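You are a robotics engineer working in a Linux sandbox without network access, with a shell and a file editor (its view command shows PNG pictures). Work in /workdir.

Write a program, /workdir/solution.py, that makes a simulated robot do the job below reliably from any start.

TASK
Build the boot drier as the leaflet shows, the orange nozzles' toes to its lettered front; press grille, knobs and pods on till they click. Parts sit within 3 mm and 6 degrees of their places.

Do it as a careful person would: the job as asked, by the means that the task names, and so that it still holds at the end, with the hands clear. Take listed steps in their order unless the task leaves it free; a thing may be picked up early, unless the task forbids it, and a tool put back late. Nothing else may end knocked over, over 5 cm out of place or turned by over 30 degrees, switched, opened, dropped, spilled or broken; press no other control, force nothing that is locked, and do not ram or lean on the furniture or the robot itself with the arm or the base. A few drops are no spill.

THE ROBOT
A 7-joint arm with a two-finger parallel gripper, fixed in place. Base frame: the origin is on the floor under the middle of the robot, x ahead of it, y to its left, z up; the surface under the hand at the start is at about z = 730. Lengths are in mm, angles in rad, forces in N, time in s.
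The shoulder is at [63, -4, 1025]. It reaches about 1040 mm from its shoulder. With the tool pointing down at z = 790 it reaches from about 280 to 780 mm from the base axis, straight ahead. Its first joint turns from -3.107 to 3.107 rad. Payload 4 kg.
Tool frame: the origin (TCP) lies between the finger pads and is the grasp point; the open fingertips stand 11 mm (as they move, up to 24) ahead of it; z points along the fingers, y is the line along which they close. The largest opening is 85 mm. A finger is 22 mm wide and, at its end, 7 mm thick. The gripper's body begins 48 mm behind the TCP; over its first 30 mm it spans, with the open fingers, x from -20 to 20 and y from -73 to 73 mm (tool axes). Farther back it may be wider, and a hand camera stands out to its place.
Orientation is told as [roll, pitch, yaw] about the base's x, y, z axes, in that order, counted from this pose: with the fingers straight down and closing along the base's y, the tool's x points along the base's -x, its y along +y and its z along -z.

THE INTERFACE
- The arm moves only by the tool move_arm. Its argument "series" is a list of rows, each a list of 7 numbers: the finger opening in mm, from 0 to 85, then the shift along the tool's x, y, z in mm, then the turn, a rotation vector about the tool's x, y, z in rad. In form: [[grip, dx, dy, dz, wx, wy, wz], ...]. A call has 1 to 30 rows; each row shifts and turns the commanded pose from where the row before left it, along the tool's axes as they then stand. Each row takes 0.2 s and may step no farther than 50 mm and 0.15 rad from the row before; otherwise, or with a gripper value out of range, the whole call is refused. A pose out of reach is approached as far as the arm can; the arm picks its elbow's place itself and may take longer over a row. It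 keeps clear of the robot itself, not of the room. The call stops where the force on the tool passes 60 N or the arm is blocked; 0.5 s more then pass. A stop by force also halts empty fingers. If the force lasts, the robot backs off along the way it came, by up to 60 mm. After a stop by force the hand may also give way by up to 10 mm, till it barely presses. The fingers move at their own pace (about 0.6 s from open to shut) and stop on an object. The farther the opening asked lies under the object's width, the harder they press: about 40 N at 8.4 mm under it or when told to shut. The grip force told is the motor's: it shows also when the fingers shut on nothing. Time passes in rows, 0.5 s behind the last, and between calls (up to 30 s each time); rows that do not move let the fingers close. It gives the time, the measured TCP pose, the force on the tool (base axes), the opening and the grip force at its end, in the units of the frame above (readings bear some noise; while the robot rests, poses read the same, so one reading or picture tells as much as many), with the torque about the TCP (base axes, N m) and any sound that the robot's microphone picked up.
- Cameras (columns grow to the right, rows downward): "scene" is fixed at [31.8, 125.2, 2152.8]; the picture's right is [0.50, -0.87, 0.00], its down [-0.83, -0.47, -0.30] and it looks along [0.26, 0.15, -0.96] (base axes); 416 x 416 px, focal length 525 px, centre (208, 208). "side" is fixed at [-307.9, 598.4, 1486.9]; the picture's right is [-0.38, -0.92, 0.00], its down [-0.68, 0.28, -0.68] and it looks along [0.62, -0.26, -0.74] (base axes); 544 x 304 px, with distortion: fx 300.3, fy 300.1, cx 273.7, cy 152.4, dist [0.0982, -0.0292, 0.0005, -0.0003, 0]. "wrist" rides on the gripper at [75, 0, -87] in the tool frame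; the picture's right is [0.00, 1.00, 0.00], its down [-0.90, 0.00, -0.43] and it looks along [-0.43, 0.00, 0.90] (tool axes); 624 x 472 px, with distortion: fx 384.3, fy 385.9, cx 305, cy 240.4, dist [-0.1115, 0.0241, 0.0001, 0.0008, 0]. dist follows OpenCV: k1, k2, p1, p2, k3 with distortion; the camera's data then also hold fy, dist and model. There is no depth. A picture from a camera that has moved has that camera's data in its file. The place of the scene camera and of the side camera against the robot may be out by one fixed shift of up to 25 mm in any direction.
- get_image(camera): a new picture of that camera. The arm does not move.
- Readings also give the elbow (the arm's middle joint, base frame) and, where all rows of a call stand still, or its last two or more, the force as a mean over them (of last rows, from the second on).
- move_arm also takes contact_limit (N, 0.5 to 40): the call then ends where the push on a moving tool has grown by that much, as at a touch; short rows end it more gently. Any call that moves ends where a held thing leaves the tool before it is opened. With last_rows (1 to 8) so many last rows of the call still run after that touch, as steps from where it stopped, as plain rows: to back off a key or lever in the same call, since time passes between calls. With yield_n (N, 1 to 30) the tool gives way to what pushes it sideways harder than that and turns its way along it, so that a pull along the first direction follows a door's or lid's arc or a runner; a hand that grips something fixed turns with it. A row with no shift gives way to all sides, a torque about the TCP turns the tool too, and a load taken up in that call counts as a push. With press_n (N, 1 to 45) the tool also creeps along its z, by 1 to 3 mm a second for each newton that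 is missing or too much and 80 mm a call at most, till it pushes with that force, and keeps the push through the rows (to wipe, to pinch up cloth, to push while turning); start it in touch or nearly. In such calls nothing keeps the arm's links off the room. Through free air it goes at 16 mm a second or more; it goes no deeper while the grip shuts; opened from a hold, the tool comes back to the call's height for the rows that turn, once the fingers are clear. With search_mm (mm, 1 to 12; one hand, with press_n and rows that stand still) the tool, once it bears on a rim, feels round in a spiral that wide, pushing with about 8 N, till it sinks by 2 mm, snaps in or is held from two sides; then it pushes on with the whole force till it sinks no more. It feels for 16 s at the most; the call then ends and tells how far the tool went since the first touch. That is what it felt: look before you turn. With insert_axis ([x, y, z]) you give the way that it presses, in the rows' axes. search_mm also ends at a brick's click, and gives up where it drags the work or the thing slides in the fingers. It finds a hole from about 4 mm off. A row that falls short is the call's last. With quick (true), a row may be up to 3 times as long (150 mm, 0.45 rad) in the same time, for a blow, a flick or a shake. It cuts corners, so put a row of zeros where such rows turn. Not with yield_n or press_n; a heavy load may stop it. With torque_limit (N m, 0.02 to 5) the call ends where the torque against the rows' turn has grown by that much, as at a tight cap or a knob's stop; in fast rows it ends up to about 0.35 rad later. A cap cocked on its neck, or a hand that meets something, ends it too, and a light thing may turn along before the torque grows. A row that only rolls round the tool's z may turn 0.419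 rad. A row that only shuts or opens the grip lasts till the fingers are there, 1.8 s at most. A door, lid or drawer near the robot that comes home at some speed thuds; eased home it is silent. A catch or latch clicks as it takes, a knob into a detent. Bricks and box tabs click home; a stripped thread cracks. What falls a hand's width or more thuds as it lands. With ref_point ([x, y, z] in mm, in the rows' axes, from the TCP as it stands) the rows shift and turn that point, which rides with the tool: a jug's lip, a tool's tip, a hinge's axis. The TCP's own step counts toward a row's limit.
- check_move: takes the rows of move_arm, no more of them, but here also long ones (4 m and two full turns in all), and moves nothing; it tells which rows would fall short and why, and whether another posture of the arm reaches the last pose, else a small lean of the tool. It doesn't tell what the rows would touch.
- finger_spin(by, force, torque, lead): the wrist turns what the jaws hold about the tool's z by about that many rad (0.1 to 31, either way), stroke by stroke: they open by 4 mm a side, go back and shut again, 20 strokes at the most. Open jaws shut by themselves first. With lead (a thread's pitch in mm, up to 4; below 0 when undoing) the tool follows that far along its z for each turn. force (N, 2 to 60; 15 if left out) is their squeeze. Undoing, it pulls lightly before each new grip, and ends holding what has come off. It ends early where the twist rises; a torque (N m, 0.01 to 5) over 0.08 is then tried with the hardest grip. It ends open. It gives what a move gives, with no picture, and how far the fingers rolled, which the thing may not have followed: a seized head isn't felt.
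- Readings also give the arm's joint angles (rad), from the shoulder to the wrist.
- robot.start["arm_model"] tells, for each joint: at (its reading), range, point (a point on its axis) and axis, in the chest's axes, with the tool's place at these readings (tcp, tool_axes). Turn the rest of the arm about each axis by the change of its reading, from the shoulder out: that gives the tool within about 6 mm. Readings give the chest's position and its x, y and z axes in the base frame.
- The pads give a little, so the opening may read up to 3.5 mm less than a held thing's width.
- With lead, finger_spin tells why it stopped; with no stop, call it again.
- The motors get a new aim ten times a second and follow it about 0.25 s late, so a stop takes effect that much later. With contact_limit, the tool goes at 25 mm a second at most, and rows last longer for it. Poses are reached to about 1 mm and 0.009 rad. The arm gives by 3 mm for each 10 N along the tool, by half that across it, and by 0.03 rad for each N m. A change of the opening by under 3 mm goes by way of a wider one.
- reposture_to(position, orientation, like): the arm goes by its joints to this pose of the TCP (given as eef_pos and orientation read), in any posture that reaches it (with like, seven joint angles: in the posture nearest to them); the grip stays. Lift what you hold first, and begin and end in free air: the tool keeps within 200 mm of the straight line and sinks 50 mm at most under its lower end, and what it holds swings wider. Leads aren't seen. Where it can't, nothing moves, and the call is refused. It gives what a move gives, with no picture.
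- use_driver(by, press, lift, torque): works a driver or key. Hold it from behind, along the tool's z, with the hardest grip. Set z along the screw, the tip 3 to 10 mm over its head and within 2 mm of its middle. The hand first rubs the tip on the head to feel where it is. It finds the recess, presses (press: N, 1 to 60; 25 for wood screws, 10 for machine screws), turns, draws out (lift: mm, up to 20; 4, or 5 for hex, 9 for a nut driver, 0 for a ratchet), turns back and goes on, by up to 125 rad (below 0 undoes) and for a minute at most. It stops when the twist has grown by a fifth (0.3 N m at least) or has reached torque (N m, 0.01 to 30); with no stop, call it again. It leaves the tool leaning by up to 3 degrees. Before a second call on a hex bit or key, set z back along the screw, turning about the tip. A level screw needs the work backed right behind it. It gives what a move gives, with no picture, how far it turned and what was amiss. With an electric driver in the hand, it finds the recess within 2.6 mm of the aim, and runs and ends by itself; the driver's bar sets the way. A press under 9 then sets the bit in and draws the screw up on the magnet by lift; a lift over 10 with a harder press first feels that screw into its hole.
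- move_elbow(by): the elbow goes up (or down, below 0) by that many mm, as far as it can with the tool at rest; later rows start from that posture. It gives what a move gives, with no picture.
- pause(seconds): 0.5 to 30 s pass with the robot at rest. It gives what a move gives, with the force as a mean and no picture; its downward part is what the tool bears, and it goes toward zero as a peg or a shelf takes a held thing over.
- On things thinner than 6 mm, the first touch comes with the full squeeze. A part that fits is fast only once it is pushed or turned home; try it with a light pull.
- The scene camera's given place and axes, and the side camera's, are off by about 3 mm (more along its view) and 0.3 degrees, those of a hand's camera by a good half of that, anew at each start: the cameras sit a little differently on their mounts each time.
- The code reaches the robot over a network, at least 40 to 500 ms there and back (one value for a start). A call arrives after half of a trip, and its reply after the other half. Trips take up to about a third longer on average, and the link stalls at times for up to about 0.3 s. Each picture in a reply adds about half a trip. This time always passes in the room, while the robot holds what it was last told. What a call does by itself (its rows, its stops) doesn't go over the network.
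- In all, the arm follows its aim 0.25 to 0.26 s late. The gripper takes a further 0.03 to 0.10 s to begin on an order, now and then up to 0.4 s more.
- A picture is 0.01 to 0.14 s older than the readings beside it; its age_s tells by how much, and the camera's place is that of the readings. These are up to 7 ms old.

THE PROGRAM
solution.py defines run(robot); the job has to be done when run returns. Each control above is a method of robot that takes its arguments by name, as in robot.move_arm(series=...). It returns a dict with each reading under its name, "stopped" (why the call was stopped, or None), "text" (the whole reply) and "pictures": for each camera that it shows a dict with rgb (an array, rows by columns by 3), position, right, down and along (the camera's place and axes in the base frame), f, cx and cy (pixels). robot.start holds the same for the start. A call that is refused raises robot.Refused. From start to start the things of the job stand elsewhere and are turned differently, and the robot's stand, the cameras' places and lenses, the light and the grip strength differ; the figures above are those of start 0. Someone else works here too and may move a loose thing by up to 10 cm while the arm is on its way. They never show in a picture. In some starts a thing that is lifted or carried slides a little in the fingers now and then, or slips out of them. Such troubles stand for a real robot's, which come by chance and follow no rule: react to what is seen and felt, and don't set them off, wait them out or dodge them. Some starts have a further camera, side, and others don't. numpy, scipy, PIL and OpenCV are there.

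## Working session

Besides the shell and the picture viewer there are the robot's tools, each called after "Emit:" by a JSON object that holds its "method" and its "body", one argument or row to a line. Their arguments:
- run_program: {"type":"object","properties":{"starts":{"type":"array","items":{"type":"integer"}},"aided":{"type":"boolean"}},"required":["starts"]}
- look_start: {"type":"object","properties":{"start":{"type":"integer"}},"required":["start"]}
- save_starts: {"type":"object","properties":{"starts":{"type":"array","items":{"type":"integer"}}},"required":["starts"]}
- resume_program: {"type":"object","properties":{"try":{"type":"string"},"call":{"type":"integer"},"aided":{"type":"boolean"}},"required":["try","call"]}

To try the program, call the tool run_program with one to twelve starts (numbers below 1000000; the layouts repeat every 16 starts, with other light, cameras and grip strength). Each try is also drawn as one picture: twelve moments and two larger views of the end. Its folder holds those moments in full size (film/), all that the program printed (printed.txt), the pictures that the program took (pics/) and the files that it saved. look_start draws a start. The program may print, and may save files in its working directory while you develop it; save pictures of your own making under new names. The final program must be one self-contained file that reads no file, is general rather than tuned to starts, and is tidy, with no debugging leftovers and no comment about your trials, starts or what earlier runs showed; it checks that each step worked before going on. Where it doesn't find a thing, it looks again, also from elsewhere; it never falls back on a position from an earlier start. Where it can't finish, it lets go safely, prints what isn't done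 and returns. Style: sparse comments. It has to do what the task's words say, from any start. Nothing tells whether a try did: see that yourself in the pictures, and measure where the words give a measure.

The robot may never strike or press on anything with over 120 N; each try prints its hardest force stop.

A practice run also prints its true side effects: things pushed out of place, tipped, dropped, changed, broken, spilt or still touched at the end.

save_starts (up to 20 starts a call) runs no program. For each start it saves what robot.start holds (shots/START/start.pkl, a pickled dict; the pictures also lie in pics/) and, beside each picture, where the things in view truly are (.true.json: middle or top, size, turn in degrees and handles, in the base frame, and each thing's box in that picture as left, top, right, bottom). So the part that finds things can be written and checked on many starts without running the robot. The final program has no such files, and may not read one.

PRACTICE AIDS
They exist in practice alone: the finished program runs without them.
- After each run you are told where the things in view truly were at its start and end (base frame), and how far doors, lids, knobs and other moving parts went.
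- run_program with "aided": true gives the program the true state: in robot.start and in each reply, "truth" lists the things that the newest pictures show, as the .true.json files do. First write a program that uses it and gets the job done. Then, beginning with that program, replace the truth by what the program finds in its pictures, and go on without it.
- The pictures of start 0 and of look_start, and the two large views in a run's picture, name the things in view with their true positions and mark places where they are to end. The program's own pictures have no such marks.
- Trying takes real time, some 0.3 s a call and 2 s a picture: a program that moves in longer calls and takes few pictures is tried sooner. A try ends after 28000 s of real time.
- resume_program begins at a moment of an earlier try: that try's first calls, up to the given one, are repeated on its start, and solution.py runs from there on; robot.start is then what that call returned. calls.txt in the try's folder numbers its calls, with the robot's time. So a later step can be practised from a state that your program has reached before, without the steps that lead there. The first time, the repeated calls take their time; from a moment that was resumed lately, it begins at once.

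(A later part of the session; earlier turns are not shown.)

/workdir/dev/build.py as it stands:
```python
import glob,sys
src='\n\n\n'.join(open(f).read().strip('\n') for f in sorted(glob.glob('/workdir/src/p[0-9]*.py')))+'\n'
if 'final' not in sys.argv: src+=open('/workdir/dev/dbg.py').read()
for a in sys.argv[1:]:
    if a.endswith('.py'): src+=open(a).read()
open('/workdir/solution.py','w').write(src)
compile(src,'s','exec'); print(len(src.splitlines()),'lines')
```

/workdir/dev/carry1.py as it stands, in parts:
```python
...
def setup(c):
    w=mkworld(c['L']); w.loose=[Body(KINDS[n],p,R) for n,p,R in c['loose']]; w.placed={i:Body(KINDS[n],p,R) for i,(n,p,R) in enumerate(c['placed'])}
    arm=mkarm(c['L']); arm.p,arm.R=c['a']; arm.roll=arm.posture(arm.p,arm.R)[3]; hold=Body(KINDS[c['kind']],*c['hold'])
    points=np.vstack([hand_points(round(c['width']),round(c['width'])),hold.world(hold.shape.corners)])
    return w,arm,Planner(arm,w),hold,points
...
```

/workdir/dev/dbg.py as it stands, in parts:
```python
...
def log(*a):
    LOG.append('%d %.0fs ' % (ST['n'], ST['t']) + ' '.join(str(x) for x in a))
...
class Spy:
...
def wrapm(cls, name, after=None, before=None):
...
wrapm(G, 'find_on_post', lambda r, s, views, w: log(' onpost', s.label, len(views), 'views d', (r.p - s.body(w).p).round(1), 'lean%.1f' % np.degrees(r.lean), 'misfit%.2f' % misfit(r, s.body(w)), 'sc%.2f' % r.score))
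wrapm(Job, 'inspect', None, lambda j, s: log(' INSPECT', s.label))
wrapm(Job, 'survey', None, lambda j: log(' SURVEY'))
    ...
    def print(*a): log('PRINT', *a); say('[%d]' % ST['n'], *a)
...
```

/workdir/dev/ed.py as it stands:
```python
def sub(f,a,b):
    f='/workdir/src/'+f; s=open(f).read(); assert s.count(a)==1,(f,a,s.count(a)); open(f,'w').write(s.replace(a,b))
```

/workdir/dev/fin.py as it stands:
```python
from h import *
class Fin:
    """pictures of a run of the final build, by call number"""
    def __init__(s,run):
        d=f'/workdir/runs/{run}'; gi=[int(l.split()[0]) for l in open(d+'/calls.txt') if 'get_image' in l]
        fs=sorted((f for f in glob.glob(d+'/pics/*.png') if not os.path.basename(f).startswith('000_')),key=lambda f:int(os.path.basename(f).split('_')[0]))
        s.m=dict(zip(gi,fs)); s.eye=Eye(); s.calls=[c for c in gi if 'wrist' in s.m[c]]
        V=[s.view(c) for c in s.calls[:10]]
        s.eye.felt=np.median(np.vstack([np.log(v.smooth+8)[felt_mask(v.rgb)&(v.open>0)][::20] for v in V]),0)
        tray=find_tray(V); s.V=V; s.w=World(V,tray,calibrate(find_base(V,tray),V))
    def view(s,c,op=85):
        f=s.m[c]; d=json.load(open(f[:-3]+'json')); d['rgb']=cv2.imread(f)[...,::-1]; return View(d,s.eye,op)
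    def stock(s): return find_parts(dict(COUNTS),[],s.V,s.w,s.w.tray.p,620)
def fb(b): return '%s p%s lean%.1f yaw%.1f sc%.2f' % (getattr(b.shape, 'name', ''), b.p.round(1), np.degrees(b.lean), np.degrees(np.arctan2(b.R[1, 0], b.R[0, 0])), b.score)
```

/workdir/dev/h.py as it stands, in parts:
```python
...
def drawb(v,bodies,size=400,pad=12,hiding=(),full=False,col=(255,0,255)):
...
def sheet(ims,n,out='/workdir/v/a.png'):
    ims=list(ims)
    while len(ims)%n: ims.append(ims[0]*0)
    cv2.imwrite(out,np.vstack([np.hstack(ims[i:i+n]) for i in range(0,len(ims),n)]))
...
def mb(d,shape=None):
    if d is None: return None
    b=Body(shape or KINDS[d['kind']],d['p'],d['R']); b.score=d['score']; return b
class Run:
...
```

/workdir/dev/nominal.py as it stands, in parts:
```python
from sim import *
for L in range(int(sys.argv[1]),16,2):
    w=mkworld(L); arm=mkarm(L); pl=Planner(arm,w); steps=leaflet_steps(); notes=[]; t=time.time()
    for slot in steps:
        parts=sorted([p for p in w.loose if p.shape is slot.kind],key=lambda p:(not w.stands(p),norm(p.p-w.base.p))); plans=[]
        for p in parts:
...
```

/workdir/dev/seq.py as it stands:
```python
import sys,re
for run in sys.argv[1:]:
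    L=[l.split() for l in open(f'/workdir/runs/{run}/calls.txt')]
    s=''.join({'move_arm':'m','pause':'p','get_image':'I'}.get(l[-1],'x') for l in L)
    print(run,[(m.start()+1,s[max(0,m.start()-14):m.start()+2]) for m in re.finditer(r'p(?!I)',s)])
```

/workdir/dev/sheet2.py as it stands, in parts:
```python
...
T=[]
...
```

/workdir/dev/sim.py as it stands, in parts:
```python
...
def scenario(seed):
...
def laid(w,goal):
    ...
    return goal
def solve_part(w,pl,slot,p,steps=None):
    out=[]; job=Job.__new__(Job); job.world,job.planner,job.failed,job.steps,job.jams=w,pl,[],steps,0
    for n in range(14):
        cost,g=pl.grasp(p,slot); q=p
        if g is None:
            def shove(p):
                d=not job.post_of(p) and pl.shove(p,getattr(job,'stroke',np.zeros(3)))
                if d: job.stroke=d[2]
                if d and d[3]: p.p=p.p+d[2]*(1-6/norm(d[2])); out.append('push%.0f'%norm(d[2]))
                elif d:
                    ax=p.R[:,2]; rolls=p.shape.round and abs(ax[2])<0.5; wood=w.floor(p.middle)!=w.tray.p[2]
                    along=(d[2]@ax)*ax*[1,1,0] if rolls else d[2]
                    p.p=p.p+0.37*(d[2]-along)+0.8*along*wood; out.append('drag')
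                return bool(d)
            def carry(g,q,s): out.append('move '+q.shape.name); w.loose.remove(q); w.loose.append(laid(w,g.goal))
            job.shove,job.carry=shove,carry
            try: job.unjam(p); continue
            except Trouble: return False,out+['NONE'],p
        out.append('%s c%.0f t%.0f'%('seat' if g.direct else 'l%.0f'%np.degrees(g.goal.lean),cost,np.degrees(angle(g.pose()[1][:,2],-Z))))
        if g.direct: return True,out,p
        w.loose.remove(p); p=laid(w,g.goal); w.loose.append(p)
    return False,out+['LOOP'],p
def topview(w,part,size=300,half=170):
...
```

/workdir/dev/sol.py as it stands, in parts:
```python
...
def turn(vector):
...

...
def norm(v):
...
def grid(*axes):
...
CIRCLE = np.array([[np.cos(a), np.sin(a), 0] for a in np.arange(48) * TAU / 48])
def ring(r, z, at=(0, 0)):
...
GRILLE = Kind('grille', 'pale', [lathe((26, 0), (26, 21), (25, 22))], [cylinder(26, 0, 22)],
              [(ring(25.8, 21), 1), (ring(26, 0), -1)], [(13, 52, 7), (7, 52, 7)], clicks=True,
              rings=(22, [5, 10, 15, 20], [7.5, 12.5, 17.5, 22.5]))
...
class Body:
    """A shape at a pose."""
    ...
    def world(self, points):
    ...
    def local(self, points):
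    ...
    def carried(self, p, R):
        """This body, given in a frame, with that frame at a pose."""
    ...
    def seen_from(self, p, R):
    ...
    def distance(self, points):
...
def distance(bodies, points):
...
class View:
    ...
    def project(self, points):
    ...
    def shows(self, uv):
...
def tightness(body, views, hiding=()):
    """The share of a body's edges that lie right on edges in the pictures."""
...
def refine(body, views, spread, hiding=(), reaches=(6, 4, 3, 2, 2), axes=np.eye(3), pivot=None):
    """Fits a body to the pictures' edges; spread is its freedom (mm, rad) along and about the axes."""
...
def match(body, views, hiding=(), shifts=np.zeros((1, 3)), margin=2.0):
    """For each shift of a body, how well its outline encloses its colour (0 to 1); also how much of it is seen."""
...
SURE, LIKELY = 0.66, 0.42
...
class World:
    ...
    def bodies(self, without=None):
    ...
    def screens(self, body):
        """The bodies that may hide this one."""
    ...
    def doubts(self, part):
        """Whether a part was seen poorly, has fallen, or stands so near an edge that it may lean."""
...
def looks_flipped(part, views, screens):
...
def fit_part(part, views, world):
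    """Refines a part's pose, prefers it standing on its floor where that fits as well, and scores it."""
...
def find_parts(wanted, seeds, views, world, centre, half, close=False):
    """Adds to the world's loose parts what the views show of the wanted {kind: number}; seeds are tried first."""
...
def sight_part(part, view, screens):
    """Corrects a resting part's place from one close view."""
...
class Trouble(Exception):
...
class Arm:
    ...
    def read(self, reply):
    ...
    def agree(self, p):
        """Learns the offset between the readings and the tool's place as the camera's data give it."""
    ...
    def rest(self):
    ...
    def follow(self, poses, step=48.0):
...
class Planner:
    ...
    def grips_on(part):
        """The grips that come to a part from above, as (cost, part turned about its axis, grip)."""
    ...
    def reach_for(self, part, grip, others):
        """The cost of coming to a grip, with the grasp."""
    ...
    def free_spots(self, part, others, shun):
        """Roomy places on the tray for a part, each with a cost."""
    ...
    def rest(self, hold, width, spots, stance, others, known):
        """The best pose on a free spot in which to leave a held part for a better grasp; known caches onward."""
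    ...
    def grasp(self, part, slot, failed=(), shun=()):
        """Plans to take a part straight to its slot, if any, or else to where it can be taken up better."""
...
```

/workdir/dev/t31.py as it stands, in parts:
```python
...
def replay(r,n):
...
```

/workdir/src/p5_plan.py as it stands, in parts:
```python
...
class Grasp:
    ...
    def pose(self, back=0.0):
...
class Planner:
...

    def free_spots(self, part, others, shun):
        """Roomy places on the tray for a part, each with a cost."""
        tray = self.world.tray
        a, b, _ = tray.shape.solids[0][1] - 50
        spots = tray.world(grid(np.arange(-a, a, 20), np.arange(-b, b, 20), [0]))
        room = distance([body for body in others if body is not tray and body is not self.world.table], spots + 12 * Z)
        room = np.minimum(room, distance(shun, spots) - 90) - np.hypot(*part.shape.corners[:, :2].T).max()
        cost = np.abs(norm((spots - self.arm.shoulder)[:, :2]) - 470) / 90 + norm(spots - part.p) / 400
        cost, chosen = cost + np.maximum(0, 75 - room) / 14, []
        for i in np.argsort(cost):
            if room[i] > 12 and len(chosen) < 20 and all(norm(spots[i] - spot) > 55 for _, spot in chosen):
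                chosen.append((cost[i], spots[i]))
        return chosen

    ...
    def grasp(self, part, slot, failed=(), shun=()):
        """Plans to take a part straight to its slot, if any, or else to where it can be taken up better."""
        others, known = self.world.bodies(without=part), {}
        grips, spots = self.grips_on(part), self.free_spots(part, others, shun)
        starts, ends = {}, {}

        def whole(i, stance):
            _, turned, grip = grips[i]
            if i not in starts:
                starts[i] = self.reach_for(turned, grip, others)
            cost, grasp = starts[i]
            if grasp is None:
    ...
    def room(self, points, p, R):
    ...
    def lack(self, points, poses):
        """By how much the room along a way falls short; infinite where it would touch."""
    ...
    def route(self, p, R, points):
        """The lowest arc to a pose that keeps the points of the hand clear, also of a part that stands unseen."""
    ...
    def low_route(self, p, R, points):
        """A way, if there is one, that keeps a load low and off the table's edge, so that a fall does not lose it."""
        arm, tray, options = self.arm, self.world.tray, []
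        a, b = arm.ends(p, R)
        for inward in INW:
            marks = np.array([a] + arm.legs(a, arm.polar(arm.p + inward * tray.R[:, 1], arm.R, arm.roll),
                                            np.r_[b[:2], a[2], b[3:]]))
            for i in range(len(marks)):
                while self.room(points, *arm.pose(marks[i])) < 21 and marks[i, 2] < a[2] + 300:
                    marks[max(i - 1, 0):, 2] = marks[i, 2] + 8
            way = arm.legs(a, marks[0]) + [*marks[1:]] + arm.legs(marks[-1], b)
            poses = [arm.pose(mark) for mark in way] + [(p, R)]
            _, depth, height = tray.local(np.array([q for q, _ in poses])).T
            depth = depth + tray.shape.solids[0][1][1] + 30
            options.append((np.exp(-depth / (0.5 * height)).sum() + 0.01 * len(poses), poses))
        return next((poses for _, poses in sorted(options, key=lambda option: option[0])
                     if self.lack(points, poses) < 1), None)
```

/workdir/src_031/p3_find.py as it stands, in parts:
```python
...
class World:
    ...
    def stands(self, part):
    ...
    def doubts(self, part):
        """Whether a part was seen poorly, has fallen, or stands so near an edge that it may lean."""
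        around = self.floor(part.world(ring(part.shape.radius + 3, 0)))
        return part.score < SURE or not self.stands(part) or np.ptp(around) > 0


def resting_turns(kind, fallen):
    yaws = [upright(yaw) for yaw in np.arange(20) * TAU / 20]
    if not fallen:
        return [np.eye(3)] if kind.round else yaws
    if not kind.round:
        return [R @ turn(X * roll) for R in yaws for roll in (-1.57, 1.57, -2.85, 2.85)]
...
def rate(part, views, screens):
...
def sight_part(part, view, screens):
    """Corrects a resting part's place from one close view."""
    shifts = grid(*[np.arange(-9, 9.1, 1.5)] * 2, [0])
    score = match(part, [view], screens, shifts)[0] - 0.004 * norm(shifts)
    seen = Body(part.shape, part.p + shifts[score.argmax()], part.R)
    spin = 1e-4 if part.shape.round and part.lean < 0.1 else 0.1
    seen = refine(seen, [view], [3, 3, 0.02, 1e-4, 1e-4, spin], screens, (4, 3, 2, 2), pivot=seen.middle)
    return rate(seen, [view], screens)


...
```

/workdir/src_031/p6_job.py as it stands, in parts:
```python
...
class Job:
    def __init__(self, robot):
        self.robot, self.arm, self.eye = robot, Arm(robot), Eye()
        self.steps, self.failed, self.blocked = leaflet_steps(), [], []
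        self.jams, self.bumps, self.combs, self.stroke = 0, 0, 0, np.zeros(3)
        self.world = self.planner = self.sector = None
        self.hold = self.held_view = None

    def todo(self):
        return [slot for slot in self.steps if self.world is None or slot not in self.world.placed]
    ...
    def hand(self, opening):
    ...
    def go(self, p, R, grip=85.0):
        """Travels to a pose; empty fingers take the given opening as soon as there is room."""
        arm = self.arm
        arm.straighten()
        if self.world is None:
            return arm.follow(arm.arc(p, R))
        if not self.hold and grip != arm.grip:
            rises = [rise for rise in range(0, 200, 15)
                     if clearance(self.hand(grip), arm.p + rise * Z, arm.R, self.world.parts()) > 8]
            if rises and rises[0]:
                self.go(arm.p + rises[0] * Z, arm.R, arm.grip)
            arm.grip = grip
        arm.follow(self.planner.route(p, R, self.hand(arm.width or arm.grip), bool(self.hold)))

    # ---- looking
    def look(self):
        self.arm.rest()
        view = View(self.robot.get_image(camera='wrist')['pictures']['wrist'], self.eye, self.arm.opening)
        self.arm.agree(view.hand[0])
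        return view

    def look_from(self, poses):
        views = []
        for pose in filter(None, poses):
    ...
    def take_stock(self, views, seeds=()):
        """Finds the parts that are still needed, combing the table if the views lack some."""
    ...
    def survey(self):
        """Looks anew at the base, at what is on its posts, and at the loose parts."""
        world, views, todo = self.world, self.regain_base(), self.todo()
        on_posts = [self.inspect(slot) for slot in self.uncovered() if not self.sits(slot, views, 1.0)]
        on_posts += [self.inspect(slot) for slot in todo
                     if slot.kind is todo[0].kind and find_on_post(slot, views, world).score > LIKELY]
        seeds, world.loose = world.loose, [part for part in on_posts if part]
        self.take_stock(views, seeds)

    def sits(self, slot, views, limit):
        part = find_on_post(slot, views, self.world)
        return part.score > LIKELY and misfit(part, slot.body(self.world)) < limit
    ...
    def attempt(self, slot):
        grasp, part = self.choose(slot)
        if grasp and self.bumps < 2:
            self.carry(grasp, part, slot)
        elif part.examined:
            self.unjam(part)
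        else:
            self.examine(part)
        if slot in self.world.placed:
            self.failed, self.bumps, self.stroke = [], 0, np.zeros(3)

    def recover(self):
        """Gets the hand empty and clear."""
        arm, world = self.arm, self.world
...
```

View /workdir/v/a.png

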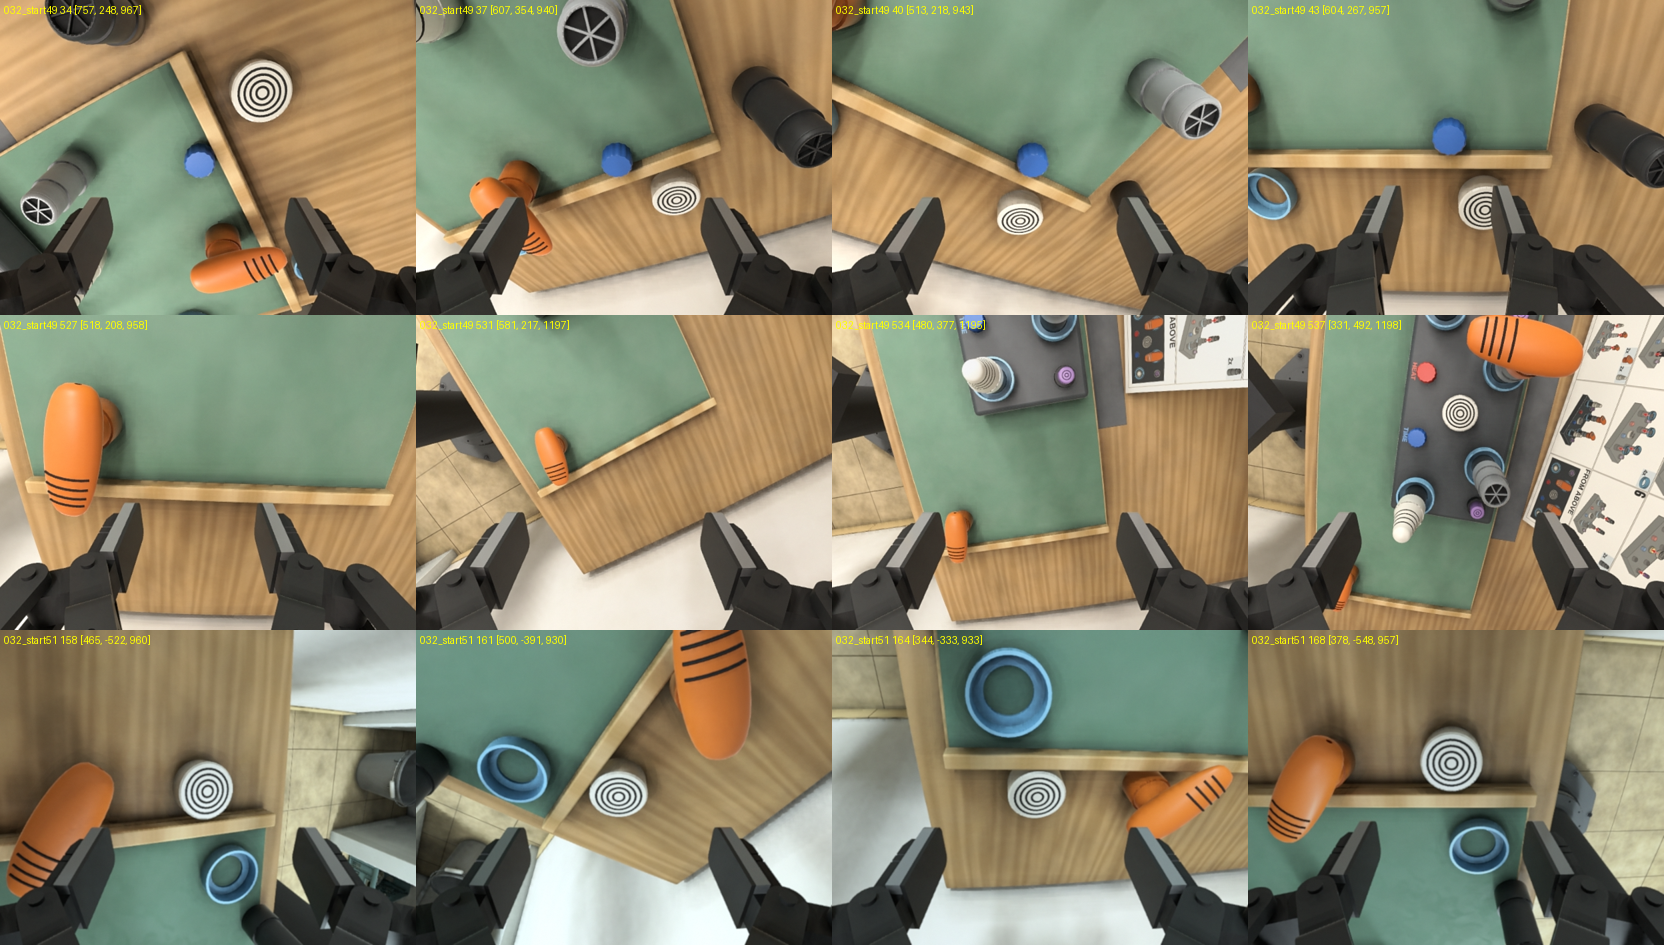

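```bash
cd /workdir/dev; cat > t63.py <<'E'
from t31 import *
runs=sorted(glob.glob('/workdir/runs/01[45]_start*'))[int(sys.argv[1])::2]
for d in runs:
    r=Run(d.split('/')[-1]); out=[]; n=0; T=0; low=[]
    for x in r.rec[10:]:
        if not x['loose'] or 'survey' in x['tag'] or 'regain' in x['tag'] or 'comb' in x['tag']: continue
        w,arm,pl,steps=replay(r,x['n']); v=r.view(x); t=time.time()
        held=[mb(x['hold']).carried(*v.hand)] if x['hold'] else []
        for p in w.loose:
            if p.score>SURE and v.shows(v.project(p.middle)):
                sc,seen=match(p,[v],w.screens(p)+held,margin=3.0)
                if seen>0.7:
                    n+=1; low.append(sc[0])
                    if sc[0]<0.2: out.append((x['n'],p.shape.name,tuple(p.p.round()[:2].astype(int).tolist()),round(float(sc[0]),2),round(float(seen),2),int(norm(v.given-p.p))))
        T+=time.time()-t
    print(d.split('/')[-1],n,'%.1fs'%T,np.percentile(low,[2,5,20]).round(2),out[:7],len(out),flush=True)
E
cat > t64.py <<'E'
from fin import *
r=Fin('032_start51'); w=r.w; F=r.stock(); g=[p for p in F if p.shape is GRILLE][0]; print(fb(g),w.tray.local(g.p),w.doubts(g))
V=[r.view(c) for c in (158,161,164)]; w.loose.remove(g)
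centred=g.seen_from(g.middle,np.eye(3)); seeds=[centred.carried(g.middle,turn(t)) for t in (np.zeros(3),*CIRCLE[::12]*0.44)]
for s in seeds: print('  seed',fb(fit_part(s,V,w)))
f=find_parts({GRILLE:1},seeds,V,w,g.middle,70,close=True)[0]; print(fb(f))
for c in (155,168):
    v=r.view(c,70); s=sight_part(f if c>160 else g,v,w.screens(f)); print(c,fb(s),looks_flipped(s,[v],w.screens(f)))
sheet([drawb(v,[f]) for v in V+[r.view(168)]],4)
E
export OMP_NUM_THREADS=1 OPENBLAS_NUM_THREADS=1; python t64.py; time (python t63.py 0 & python t63.py 1; wait)
```

```text
grille p[ 377.1 -473.7  730.4] lean0.0 yaw-0.0 sc0.85 [ 469.17 -101.44  -11.99] False
  seed grille p[ 377.2 -473.8  730.4] lean0.0 yaw-0.0 sc0.70
  seed grille p[ 377.2 -473.8  730.4] lean0.0 yaw-0.1 sc0.70
  seed grille p[ 379.3 -474.6  750.7] lean160.9 yaw-0.4 sc0.38
  seed grille p[ 375.5 -467.8  751.6] lean157.6 yaw1.9 sc0.41
  seed grille p[ 377.7 -472.9  732.2] lean26.5 yaw0.0 sc0.42
grille p[ 377.2 -473.8  730.4] lean0.0 yaw-0.1 sc0.70
155 grille p[ 377.5 -469.3  730.4] lean0.0 yaw-0.0 sc0.49 True
168 grille p[ 377.1 -469.6  730.4] lean0.0 yaw-0.1 sc0.49 TrueTraceback (most recent call last):
  File "/workdir/dev/t63.py", line 7, in <module>
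    w,arm,pl,steps=replay(r,x['n']); v=r.view(x); t=time.time()
                   ~~~~~~^^^^^^^^^^
  File "/workdir/dev/t31.py", line 8, in replay
    V=[r.view(y) for y in r.rec[:10]]; r.w=World(V,find_tray(V),mb(x['base'],BASE))
       ~~~~~~^^^
  File "/workdir/dev/h.py", line 44, in view
    d=json.load(open(r['file'][:-3]+'json')); d['rgb']=cv2.imread(r['file'])[...,::-1]
                     ~^^^^^^^^
KeyError: 'file'
Traceback (most recent call last):
  File "/workdir/dev/t63.py", line 7, in <module>
    w,arm,pl,steps=replay(r,x['n']); v=r.view(x); t=time.time()
                   ~~~~~~^^^^^^^^^^
  File "/workdir/dev/t31.py", line 8, in replay
    V=[r.view(y) for y in r.rec[:10]]; r.w=World(V,find_tray(V),mb(x['base'],BASE))
       ~~~~~~^^^
  File "/workdir/dev/h.py", line 44, in view
    d=json.load(open(r['file'][:-3]+'json')); d['rgb']=cv2.imread(r['file'])[...,::-1]
                     ~^^^^^^^^
KeyError: 'file'

real	0m0.659s
user	0m1.164s
sys	0m0.101s
```

View /workdir/v/a.png

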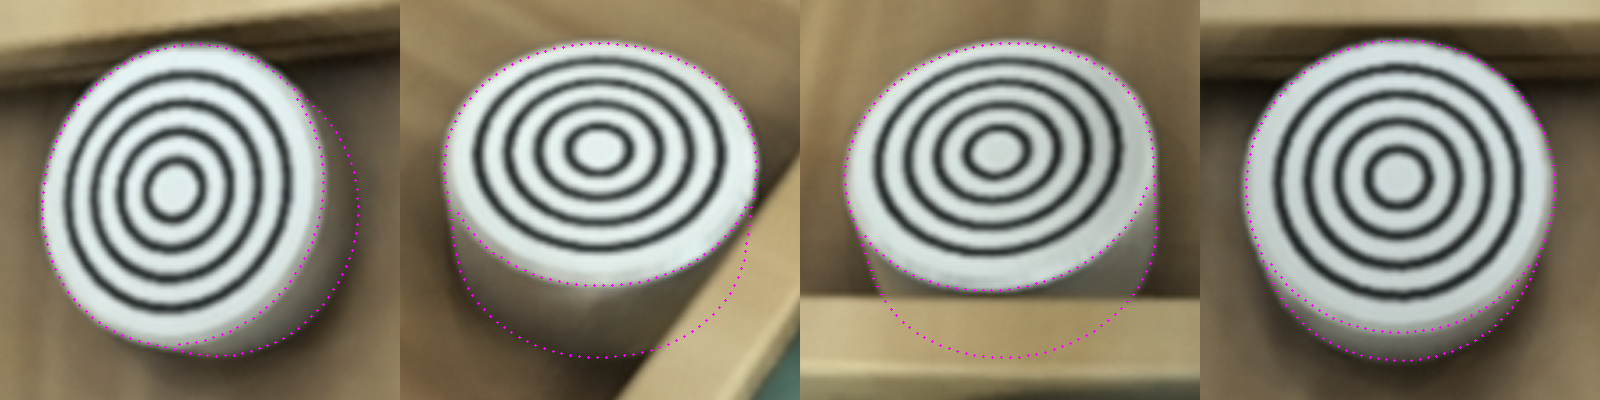

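```bash
cd /workdir/dev; python - <<'E'
from ed import sub
sub('p3_find.py','''    seen = Body(part.shape, part.p + shifts[score.argmax()], part.R)
    spin = 1e-4 if part.shape.round and part.lean < 0.1 else 0.1
    seen = refine(seen, [view], [3, 3, 0.02, 1e-4, 1e-4, spin], screens, (4, 3, 2, 2), pivot=seen.middle)
    return rate(seen, [view], screens)
''','''    spread = [3, 3, 0.02, 1e-4, 1e-4, 1e-4 if part.shape.round and part.lean < 0.1 else 0.1]
    fits = [refine(seed, [view], spread, screens, (4, 3, 2, 2), pivot=seed.middle)
            for seed in (part, Body(part.shape, part.p + shifts[score.argmax()], part.R))]
    return rate(max(fits, key=lambda fit: tightness(fit, [view], screens)), [view], screens)
''')
sub('p3_find.py','ring(part.shape.radius + 3, 0)','ring(part.shape.radius + 9, 0)')
E
sed -i 's/01\[45\]_start/024_start/' t63.py; export OMP_NUM_THREADS=1 OPENBLAS_NUM_THREADS=1; python t64.py | tail -2; time (python t63.py 0 & python t63.py 1; wait)
```

```text
155 grille p[ 377.2 -473.6  730.4] lean0.0 yaw-0.0 sc0.75 False
168 grille p[ 376.8 -473.8  730.4] lean0.0 yaw-0.1 sc0.76 False
024_start100 135 1.9s [0.67 0.71 0.84] [] 0
024_start101 157 2.0s [0.51 0.63 0.8 ] [(368, 'cup', (334, -225), 0.0, 1.0, 631), (368, 'cup', (268, 22), 0.0, 1.0, 387), (368, 'extension', (343, -366), 0.03, 0.83, 771)] 3
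024_start102 121 1.6s [0.62 0.69 0.85] [(461, 'boot', (145, 615), 0.0, 0.91, 692)] 1
024_start103 180 2.3s [0.54 0.75 0.89] [] 0
024_start104 141 1.6s [0.57 0.63 0.82] [] 0
024_start105 116 1.6s [0.68 0.72 0.77] [] 0
024_start106 174 2.4s [0.53 0.62 0.79] [] 0
024_start107 114 1.8s [0.67 0.72 0.83] [] 0
real	0m20.943s
user	0m32.479s
sys	0m1.872s
```

```bash
cd /workdir/dev; python - <<'E'
from ed import sub
sub('p3_find.py','''        return part.score < SURE or not self.stands(part) or np.ptp(around) > 0
''','''        return part.score < SURE or not self.stands(part) or np.ptp(around) > 0

    def belied_by(self, view, hiding):
        """Whether a view shows an empty place where a loose part was clearly seen."""
        near = [part for part in self.loose if part.score > SURE and norm(part.p - view.given) < 380]
        matches = (match(part, [view], self.screens(part) + hiding, margin=3) for part in near)
        return any(seen > 0.7 and score[0] < 0.2 for score, seen in matches)
''')
sub('p6_job.py','''        self.hold = self.held_view = None

''','''        self.hold, self.held_view, self.stale = None, None, False

''')
sub('p6_job.py','''        arm.follow(self.planner.route(p, R, self.hand(arm.width or arm.grip), bool(self.hold)))
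''','''        points = self.hand(arm.width or arm.grip)
        low = self.hold and not self.stale and self.planner.low_route(p, R, points)
        arm.follow(low or self.planner.route(p, R, points))
''')
sub('p6_job.py','''        self.arm.agree(view.hand[0])
        return view
''','''        self.arm.agree(view.hand[0])
        if self.world and self.world.belied_by(view, [self.held()] if self.hold else []):
            self.stale = True
        return view
''')
sub('p6_job.py','''        self.take_stock(views, seeds)

''','''        self.take_stock(views, seeds)
        self.stale = False

''')
sub('p6_job.py','''            self.failed, self.bumps, self.stroke = [], 0, np.zeros(3)
''','''            self.failed, self.bumps, self.stroke = [], 0, np.zeros(3)
            if self.stale:
                raise Trouble('it is on, but some other part has been moved')
''')
sub('p5_plan.py','for inward in INW:','for inward in (0, 60):')
sub('p5_plan.py','''        """Roomy places on the tray for a part, each with a cost."""
        tray = self.world.tray
        a, b, _ = tray.shape.solids[0][1] - 50
        spots = tray.world(grid(np.arange(-a, a, 20), np.arange(-b, b, 20), [0]))
''','''        """Roomy places on the tray for a part, each with a cost; the table's front edge is shunned."""
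        tray = self.world.tray
        a, b, _ = tray.shape.solids[0][1] - 50
        spots = tray.world(grid(np.arange(-a, a, 20), np.arange(-b, b, 20), [0]))
''')
sub('p5_plan.py','''        cost, chosen = cost + np.maximum(0, 75 - room) / 14, []
''','''        cost, chosen = cost + np.maximum(0, 75 - room) / 14 + np.maximum(0, -tray.local(spots)[:, 1]) / 45, []
''')
sub('p5_plan.py','len(chosen) < 20','len(chosen) < 24')
E
cat > t65.py <<'E'
from carry1 import *
for c in C:
    w,arm,pl,hold,points=setup(c); seen=[]; old=pl.lack
    pl.lack=lambda pts,poses: (seen.append((old(pts,poses),poses)),seen[-1][0])[1]
    if pl.low_route(*c['b'],points) is None:
        l,poses=seen[0]; print(c['L'],c['slot'],[round(s[0],1) for s in seen],[int(pl.room(points,*q)) for q in poses],[int(q[0][2]) for q in poses][::3])
        seen.clear(); pl.route(*c['b'],points); print('    route',[round(float(s[0]),1) for s in seen])
E
python t65.py
```

```text
6 right boot [np.float64(13.2), np.float64(13.2)] [13, 13, 13, 21, 21, 47, 60, 60, 60, 60, 60, 48, 31, 42, 21, 21, 21, 14, 14, 14] [858, 966, 966, 966, 966, 1030, 1023]
    route [33.9, 31.5, 24.5, 20.3, 19.6, 13.2, 11.7, 12.7, 11.1, 12.0, 12.8, 11.5, inf, inf, inf, 57.6, 46.3, 21.9, 16.5, 0.0]
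10 front right riser [np.float64(7.6), np.float64(8.5)] [13, 17, 29, 29, 22, 25, 31, 37, 24, 24, 38, 38, 27, 29, 41, 30, 28, 33, 46, 60, 60, 60, 60, 60, 60, 60, 24, 24, 25] [834, 914, 914, 914, 954, 954, 954, 954, 878, 801]
    route [inf, inf, 52.4, 6.8, 8.5, 9.2, 7.5, 8.5, 6.7, 7.9, 8.6, 7.3, inf, inf, 57.3, 0.0]
10 right extension [inf, inf] [10, 1, 0, 0, 0, 0, 0, 0, 0, 0, 8, 8, 9, 11, 17, 24, 26, 28, 31, 35, 40, 47, 54, 60, 60, 60, 60, 60, 59, 60, 60, 60, 60, 60, 60, 60, 60, 60, 60, 60, 60, 60, 60, 60, 60, 60, 60, 55, 24, 24, 25] [826, 940, 1054, 1092, 1092, 1092, 1092, 1092, 1092, 1092, 1092, 1092, 1092, 1092, 1018, 907, 796]
    route [inf, inf, inf, inf, inf, inf, inf, inf, inf, inf, inf, inf, 0.0]
3 right boot [np.float64(33.2), np.float64(33.2)] [13, 13, 13, 13, 13, 13, 22, 22, 38, 56, 60, 60, 60, 60, 60, 60, 60, 60, 60, 60, 60, 60, 60, 60, 60, 60, 49, 14, 14, 14] [861, 978, 1094, 1094, 1094, 1094, 1094, 1094, 1094, 1023]
    route [37.0, 37.1, 40.7, 38.4, 41.0, 39.7, 40.0, 34.3, 33.7, 33.3, 33.9, 33.5, inf, inf, inf, 67.9, 49.3, 1.4, 0.0]
5 left cone [np.float64(2.8), np.float64(2.8)] [17, 26, 26, 59, 51, 38, 33, 35, 25, 25, 37, 41, 32, 38, 57, 60, 60, 47, 14, 14, 14] [836, 864, 936, 1008, 1008, 1008, 942]
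    route [inf, inf, inf, inf, 36.8, 2.2, 2.7, 2.8, 2.4, 2.7, 2.1, 2.5, inf, inf, 63.3, 39.3, 16.2, 10.7, 10.5, 9.8, 9.1, 9.0, 8.6, 8.1]
11 red knob [np.float64(2.8), np.float64(3.2)] [16, 28, 28, 24, 22, 22, 30, 29, 26, 29, 29, 18, 18, 18] [823, 847, 855, 863, 851]
    route [0.0]
15 right boot [np.float64(147.7), np.float64(197.8)] [3, 3, 3, 3, 3, 3, 3, 3, 3, 33, 60, 60, 60, 60, 60, 60, 60, 60, 60, 60, 60, 60, 60, 60, 60, 48, 14, 14, 14] [860, 974, 1088, 1126, 1126, 1126, 1126, 1126, 1091, 1023]
    route [79.6, 77.8, 92.4, 90.6, 105.2, 114.9, 114.9, 131.3, 131.3, 147.7, 164.1, 164.1, inf, inf, 54.7, 47.1, 33.1, 6.0, 7.5, 7.5, 9.4, 9.4, 12.0, 12.0]
```

```bash
cd /workdir/dev; python - <<'E'
from ed import sub
sub('p5_plan.py','*arm.pose(marks[i])) < 21 and','*arm.pose(marks[i])) < 20 and')
sub('p5_plan.py','if self.lack(points, poses) < 1), None)','if self.lack(points, poses) == 0), None)')
E
sed -n '/def room/,$p' ../src/p5_plan.py; tail -5 sim.py; export OMP_NUM_THREADS=1 OPENBLAS_NUM_THREADS=1; python -c "import h"; (python carry1.py 0 0 & python carry1.py 1 0; wait) | sed 's/np.float64//g'; time (python nominal.py 0 & python nominal.py 1; wait)
```

```text
    def room(self, points, p, R):
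        bodies = self.world.bodies()
        return min(clearance(points, p, R, bodies), self.arm.forearm_room(p, R, bodies) + 15)

    def lack(self, points, poses):
        """By how much the room along a way falls short; infinite where it would touch."""
        poses = [(self.arm.p, self.arm.R)] + poses
        run = np.cumsum([0] + [norm(a[0] - b[0]) + 60 * norm(rotvec(a[1].T @ b[1]))
                               for a, b in itertools.pairwise(poses)])
        room = np.array([self.room(points, *pose) for pose in poses])
        wanted = np.minimum(20, np.minimum(room[0] + 0.2 * run, room[-1] + 0.2 * (run[-1] - run)) - 2)
        return np.maximum(wanted - room, 0).sum() if (room > np.minimum(wanted, 0)).all() else np.inf

    def route(self, p, R, points):
        """The lowest arc to a pose that keeps the points of the hand clear, also of a part that stands unseen."""
        arm, low = self.arm, min(p[2], self.arm.p[2])
        if norm((p - arm.p)[:2]) > 45 or norm(rotvec(arm.R.T @ R)) > 0.5:
            low = max(low, self.world.tray.p[2] + 108 - min((points @ Q[2]).min() for Q in (R, arm.R)))
        tried, inward = [], np.sign(arm.azimuth(self.world.tray.p) - arm.azimuth(p))
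        for veer, level in itertools.product((0, 0.15 * inward), low + np.arange(0, 300, 25)):
            poses = arm.arc(p, R, level, veer)
            tried.append((self.lack(points, poses) + 60 * abs(veer), poses))
            if tried[-1][0] == 60 * abs(veer):
                break
        cost, poses = min(tried, key=lambda way: way[0])
        if cost == np.inf:
            raise Trouble('there is no clear way')
        return poses

    def low_route(self, p, R, points):
        """A way, if there is one, that keeps a load low and off the table's edge, so that a fall does not lose it."""
        arm, tray, options = self.arm, self.world.tray, []
        a, b = arm.ends(p, R)
        for inward in (0, 60):
            marks = np.array([a] + arm.legs(a, arm.polar(arm.p + inward * tray.R[:, 1], arm.R, arm.roll),
                                            np.r_[b[:2], a[2], b[3:]]))
            for i in range(len(marks)):
                while self.room(points, *arm.pose(marks[i])) < 20 and marks[i, 2] < a[2] + 300:
                    marks[max(i - 1, 0):, 2] = marks[i, 2] + 8
            way = arm.legs(a, marks[0]) + [*marks[1:]] + arm.legs(marks[-1], b)
            poses = [arm.pose(mark) for mark in way] + [(p, R)]
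            _, depth, height = tray.local(np.array([q for q, _ in poses])).T
            depth = depth + tray.shape.solids[0][1][1] + 30
            options.append((np.exp(-depth / (0.5 * height)).sum() + 0.01 * len(poses), poses))
        return next((poses for _, poses in sorted(options, key=lambda option: option[0])
                     if self.lack(points, poses) == 0), None)
    for seed in range(a,b):
        w,arm,pl,slot,p,steps=scenario(seed); t0=time.time(); ok,out,q=solve_part(w,pl,slot,p,steps); T=max(T,time.time()-t0); N[len(out) if ok else 'bad']+=1
        if not ok or len(out)>3:
            bad+=[seed]*(not ok); print(seed,slot.label,w.base.local(p.middle).round(),'lean %.0f'%np.degrees(p.lean),out,flush=True)
    print(dict(N),'max %.0fs'%T,bad)
fallback 3
secs 5.49 meanrisk 0.0345 risk*s 0.192 cpu 0.14 max 0.92
worst room [(14, 'filter', (11.1), (11.1)), (3, 'blue knob', (8.1), (8.1)), (5, 'right pod', (11.3), (11.3)), (7, 'right pod', (8.0), (8.0)), (7, 'right extension', (10.7), (10.7))]
worst risk [(6, 'blue knob', (0.19)), (5, 'left cone', (0.17)), (13, 'blue knob', (0.13)), (5, 'blue knob', (0.13)), (10, 'right extension', (0.12)), (14, 'front left cup', (0.11))]
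fallback 6
secs 5.34 meanrisk 0.0359 risk*s 0.192 cpu 0.16 max 0.93
worst room [(15, 'right boot', (9.1), (14.6)), (2, 'red knob', (9.9), (9.9)), (2, 'front right cup', (4.9), (4.9)), (6, 'right extension', (9.3), (9.3)), (6, 'right boot', (8.6), (8.6))]
worst risk [(10, 'front right riser', (0.16)), (2, 'rear right cup', (0.11)), (5, 'red knob', (0.11)), (6, 'right boot', (0.1)), (3, 'left pod', (0.1)), (14, 'rear right cup', (0.09))]
0 11s []
1 12s []
2 9s []
4 10s []
3 22s [('right extension', ['l96 c24 t16', 'l12 c15 t44', 'seat c0 t0'])]
6 6s []
5 8s []
8 20s [('right extension', ['l96 c25 t25', 'l12 c15 t43', 'seat c0 t0'])]
7 34s [('right extension', ['l96 c27 t32', 'l12 c16 t36', 'seat c1 t0'])]
9 9s []
11 9s []
13 8s []
10 49s [('front right riser', ['l93 c27 t12', 'l10 c17 t33', 'seat c0 t0']), ('right extension', ['l96 c24 t3', 'l12 c17 t36', 'seat c0 t0'])]
12 7s []
14 5s []
15 27s [('right pod', ['l90 c23 t7', 'l16 c16 t22', 'seat c0 t0']), ('front right riser', ['l93 c24 t4', 'l10 c15 t33', 'seat c0 t0'])]
real	2m9.856s
user	4m3.534s
sys	0m0.244s
```

```bash
cd /workdir/dev
python - <<'E'
s=open('dbg.py').read()
s=s.replace("wrapm(Job, 'inspect',","wrapm(Planner, 'low_route', lambda r, *a: log(' low route', r and (len(r), int(max(q[0][2] for q in r)))))\nwrapm(World, 'belied_by', lambda r, *a: r and log(' STALE'))\nwrapm(Job, 'inspect',")
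open('dbg.py','w').write(s)
E
export OMP_NUM_THREADS=1 OPENBLAS_NUM_THREADS=1; time (timeout 560 python sim.py 0 40 & timeout 560 python sim.py 40 80; wait)
```

```text
5 front right cup [216. -58. -47.] lean 180 ['l180 c39 t0', 'l180 c38 t0', 'l180 c38 t0', 'l180 c38 t0', 'l180 c38 t0', 'l180 c38 t0', 'l180 c38 t0', 'l180 c38 t0', 'l180 c38 t0', 'l180 c38 t0', 'l180 c38 t0', 'l180 c38 t0', 'l180 c38 t0', 'l180 c38 t0', 'LOOP']
13 right cone [79. -7. 16.] lean 100 ['push55', 'l100 c27 t24', 'l11 c15 t47', 'seat c0 t0']
14 left pod [-191.   73.  -44.] lean 90 ['move riser', 'l90 c31 t15', 'l16 c19 t22', 'seat c0 t0']
63 front right riser [200.  74. -36.] lean 93 ['push55', 'l93 c28 t5', 'l10 c15 t33', 'seat c0 t0']
16 rear left cup [-23.  74.   8.] lean 180 ['l180 c40 t0', 'l90 c31 t38', 'l34 c17 t33', 'seat c0 t0']
19 rear right cup [-140. -124.  -47.] lean 180 ['drag', 'drag', 'drag', 'move extension', 'l180 c40 t0', 'l90 c31 t45', 'l34 c15 t15', 'seat c0 t0']
69 red knob [ -20. -115.  -41.] lean 90 ['drag', 'l90 c31 t0', 'l26 c18 t15', 'seat c0 t0']
{3: 21, 2: 17, 4: 2} max 27s []
33 right cone [-148.   -8.   16.] lean 100 ['move cone', 'drag', 'l100 c26 t2', 'l11 c15 t47', 'seat c0 t0']
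37 left pod [-214.  -16.  -44.] lean 90 ['drag', 'drag', 'l90 c26 t15', 'l16 c16 t22', 'seat c1 t0']
{3: 14, 2: 19, 'bad': 1, 4: 3, 8: 1, 5: 2} max 45s [5]
real	6m9.636s
user	10m42.082s
sys	0m0.190s
```

```bash
cd /workdir/dev; cat > t66.py <<'E'
from sim import *
import sol
w,arm,pl,slot,p,steps=scenario(5)
for n in range(2):
    others=w.bodies(without=p); sp=pl.free_spots(p,others,[]); print([(round(float(c),1),*w.tray.local(s)[:2].round().astype(int).tolist()) for c,s in sp])
    cost,g=pl.grasp(p,slot); print(w.tray.local(p.p).round(),cost,np.degrees(g.goal.lean),w.tray.local(g.goal.p).round())
    w.loose.remove(p); p=laid(w,g.goal); w.loose.append(p)
print([(b.shape.name,w.tray.local(b.p).round()[:2]) for b in w.loose])
others=w.bodies(without=p)
a,b,_=w.tray.shape.solids[0][1]-50
G=[(c,t,g) for c,t,g in pl.grips_on(p) if g.leans[1]<np.inf]; G.sort(key=lambda o:o[0]+o[2].leans[1]**2)
ok=[(c,t,g) for c,t,g in G[:600] if pl.reach_for(t,g,others)[1]]; print(len(G),len(ok))
holds=list({id(g.hold):g for c,t,g in ok}.values())[:4]
for g in holds:
    res=[]
    for s in w.tray.world(grid(np.arange(-a,a,60),np.arange(-b,b,50),[0])):
        if distance([o for o in others if o is not w.tray and o is not w.table],s+12*Z)<45: continue
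        c,_=pl.rest(g.hold,g.width,[(0,s)],1,others,{})
        if c<np.inf: res.append((round(float(c),1),*w.tray.local(s)[:2].round().astype(int).tolist()))
    print(np.round(g.leans,2),g.width,res)
E
time python t66.py
```

```text
[(3.2, 246, -9), (4.2, 246, 111), (4.2, -274, -69), (4.6, -234, 71), (4.7, 186, -129), (4.7, 246, 51), (5.1, 226, -69), (5.1, -234, 11), (5.2, 126, -129), (5.2, 366, -29), (5.3, -234, -109), (5.5, 366, 111), (5.5, -314, -129), (5.6, 66, -129), (5.9, 306, 111), (6.0, -314, -29), (6.0, 6, -129), (6.1, -374, 91), (6.1, -174, -129), (6.2, -54, -129), (6.2, -114, -129), (6.3, -374, -129), (6.7, 166, -69), (7.2, 106, -69)]
[217.  13.  16.] 39.408123463078496 180.0 [-274.  -69.   16.]
[(3.0, -274, -69), (3.9, -234, 71), (4.2, -234, 11), (4.3, -234, -109), (4.3, -314, -129), (4.4, 246, -9), (4.8, -314, -29), (5.0, -374, 91), (5.1, -374, -129), (5.3, 246, 111), (5.4, -174, -129), (5.5, 186, -129), (5.8, -114, -129), (5.8, 126, -129), (5.9, 226, 51), (6.0, 66, -129), (6.0, -54, -129), (6.1, 6, -129), (6.1, 226, -69), (6.3, -354, -69), (6.4, 366, -29), (6.6, -214, -49), (6.7, 366, 111), (7.0, 306, 111)]
[-274.  -69.   16.] 38.13805437402527 180.0 [-274.  -69.   16.]
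[('boot', array([406.,  35.])), ('cone', array([311.,  45.])), ('extension', array([311., -85.])), ('cone', array([-309.,   45.])), ('extension', array([-313.,  132.])), ('boot', array([-385.,   10.])), ('cup', array([-274.,  -69.]))]
192 19
[ inf 0.79 0.79] 58 [(1.9, 286, 121), (2.6, 346, 121)]
[ inf 0.92 0.65] 58 [(3.2, 346, 121)]
[ inf 1.05 0.52] 58 []
real	0m9.695s
user	0m9.802s
sys	0m0.060s
```

```bash
cd /workdir/dev; python - <<'E'
from ed import sub
sub('p5_plan.py','''    def free_spots(self, part, others, shun):
        """Roomy places on the tray for a part, each with a cost; the table's front edge is shunned."""
''','''    def free_spots(self, part, others, shun, tries=0):
        """Roomy places on the tray, away from its front edge, each with a cost; the choice varies with the tries."""
''')
sub('p5_plan.py','''        for i in np.argsort(cost):
''','''        for i in np.argsort(cost + np.random.default_rng(tries).uniform(0, tries, len(cost))):
''')
sub('p5_plan.py','self.grips_on(part), self.free_spots(part, others, shun)','self.grips_on(part), self.free_spots(part, others, shun, len(failed))')
s=open('sim.py').read()
s=s.replace("cost,g=pl.grasp(p,slot); q=p","cost,g=pl.grasp(p,slot,job.failed); q=p").replace("        if g.direct: return True,out,p\n","        if g.direct: return True,out,p\n        job.failed.append(g.pose())\n")
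open('sim.py','w').write(s)
E
export OMP_NUM_THREADS=1 OPENBLAS_NUM_THREADS=1; python -c "import h"; time (timeout 570 python sim.py 5 6 & timeout 570 python sim.py 80 125 & (sleep 60; timeout 500 python sim.py 125 160); wait)
```

```text
80 left boot [-315. -112.  -35.] lean 90 ['l90 c26 t0', 'l0 c21 t37', 'l0 c11 t0', 'seat c1 t0']
5 front right cup [216. -58. -47.] lean 180 ['l180 c39 t0', 'l180 c39 t0', 'l180 c39 t0', 'l180 c38 t0', 'l180 c39 t0', 'l180 c39 t0', 'l180 c39 t0', 'l90 c37 t45', 'l34 c18 t7', 'seat c1 t0']
{10: 1} max 26s []
110 rear right cup [114.  16.   8.] lean 180 ['l180 c42 t8', 'l90 c31 t45', 'l34 c15 t22', 'seat c0 t0']
113 grille [231.  17. -44.] lean 180 ['l180 c40 t15', 'l90 c32 t45', 'l30 c15 t30', 'seat c0 t0']
146 right cone [-126.  -18.   16.] lean 100 ['push35', 'l100 c26 t24', 'l11 c16 t40', 'seat c0 t0']
153 front right cup [356.   4. -47.] lean 180 ['l180 c38 t8', 'l90 c30 t38', 'l34 c18 t30', 'seat c0 t0']
124 right cone [-133.    4.   16.] lean 100 ['move cone', 'drag', 'l100 c28 t10', 'l11 c15 t48', 'seat c0 t0']
{4: 3, 2: 18, 3: 23, 5: 1} max 23s []
{2: 16, 3: 17, 4: 2} max 28s []
real	4m24.313s
user	7m58.497s
sys	0m0.245s
```

```bash
cd /workdir; cp -r src src_034; python dev/build.py
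```

```text
2013 lines
```

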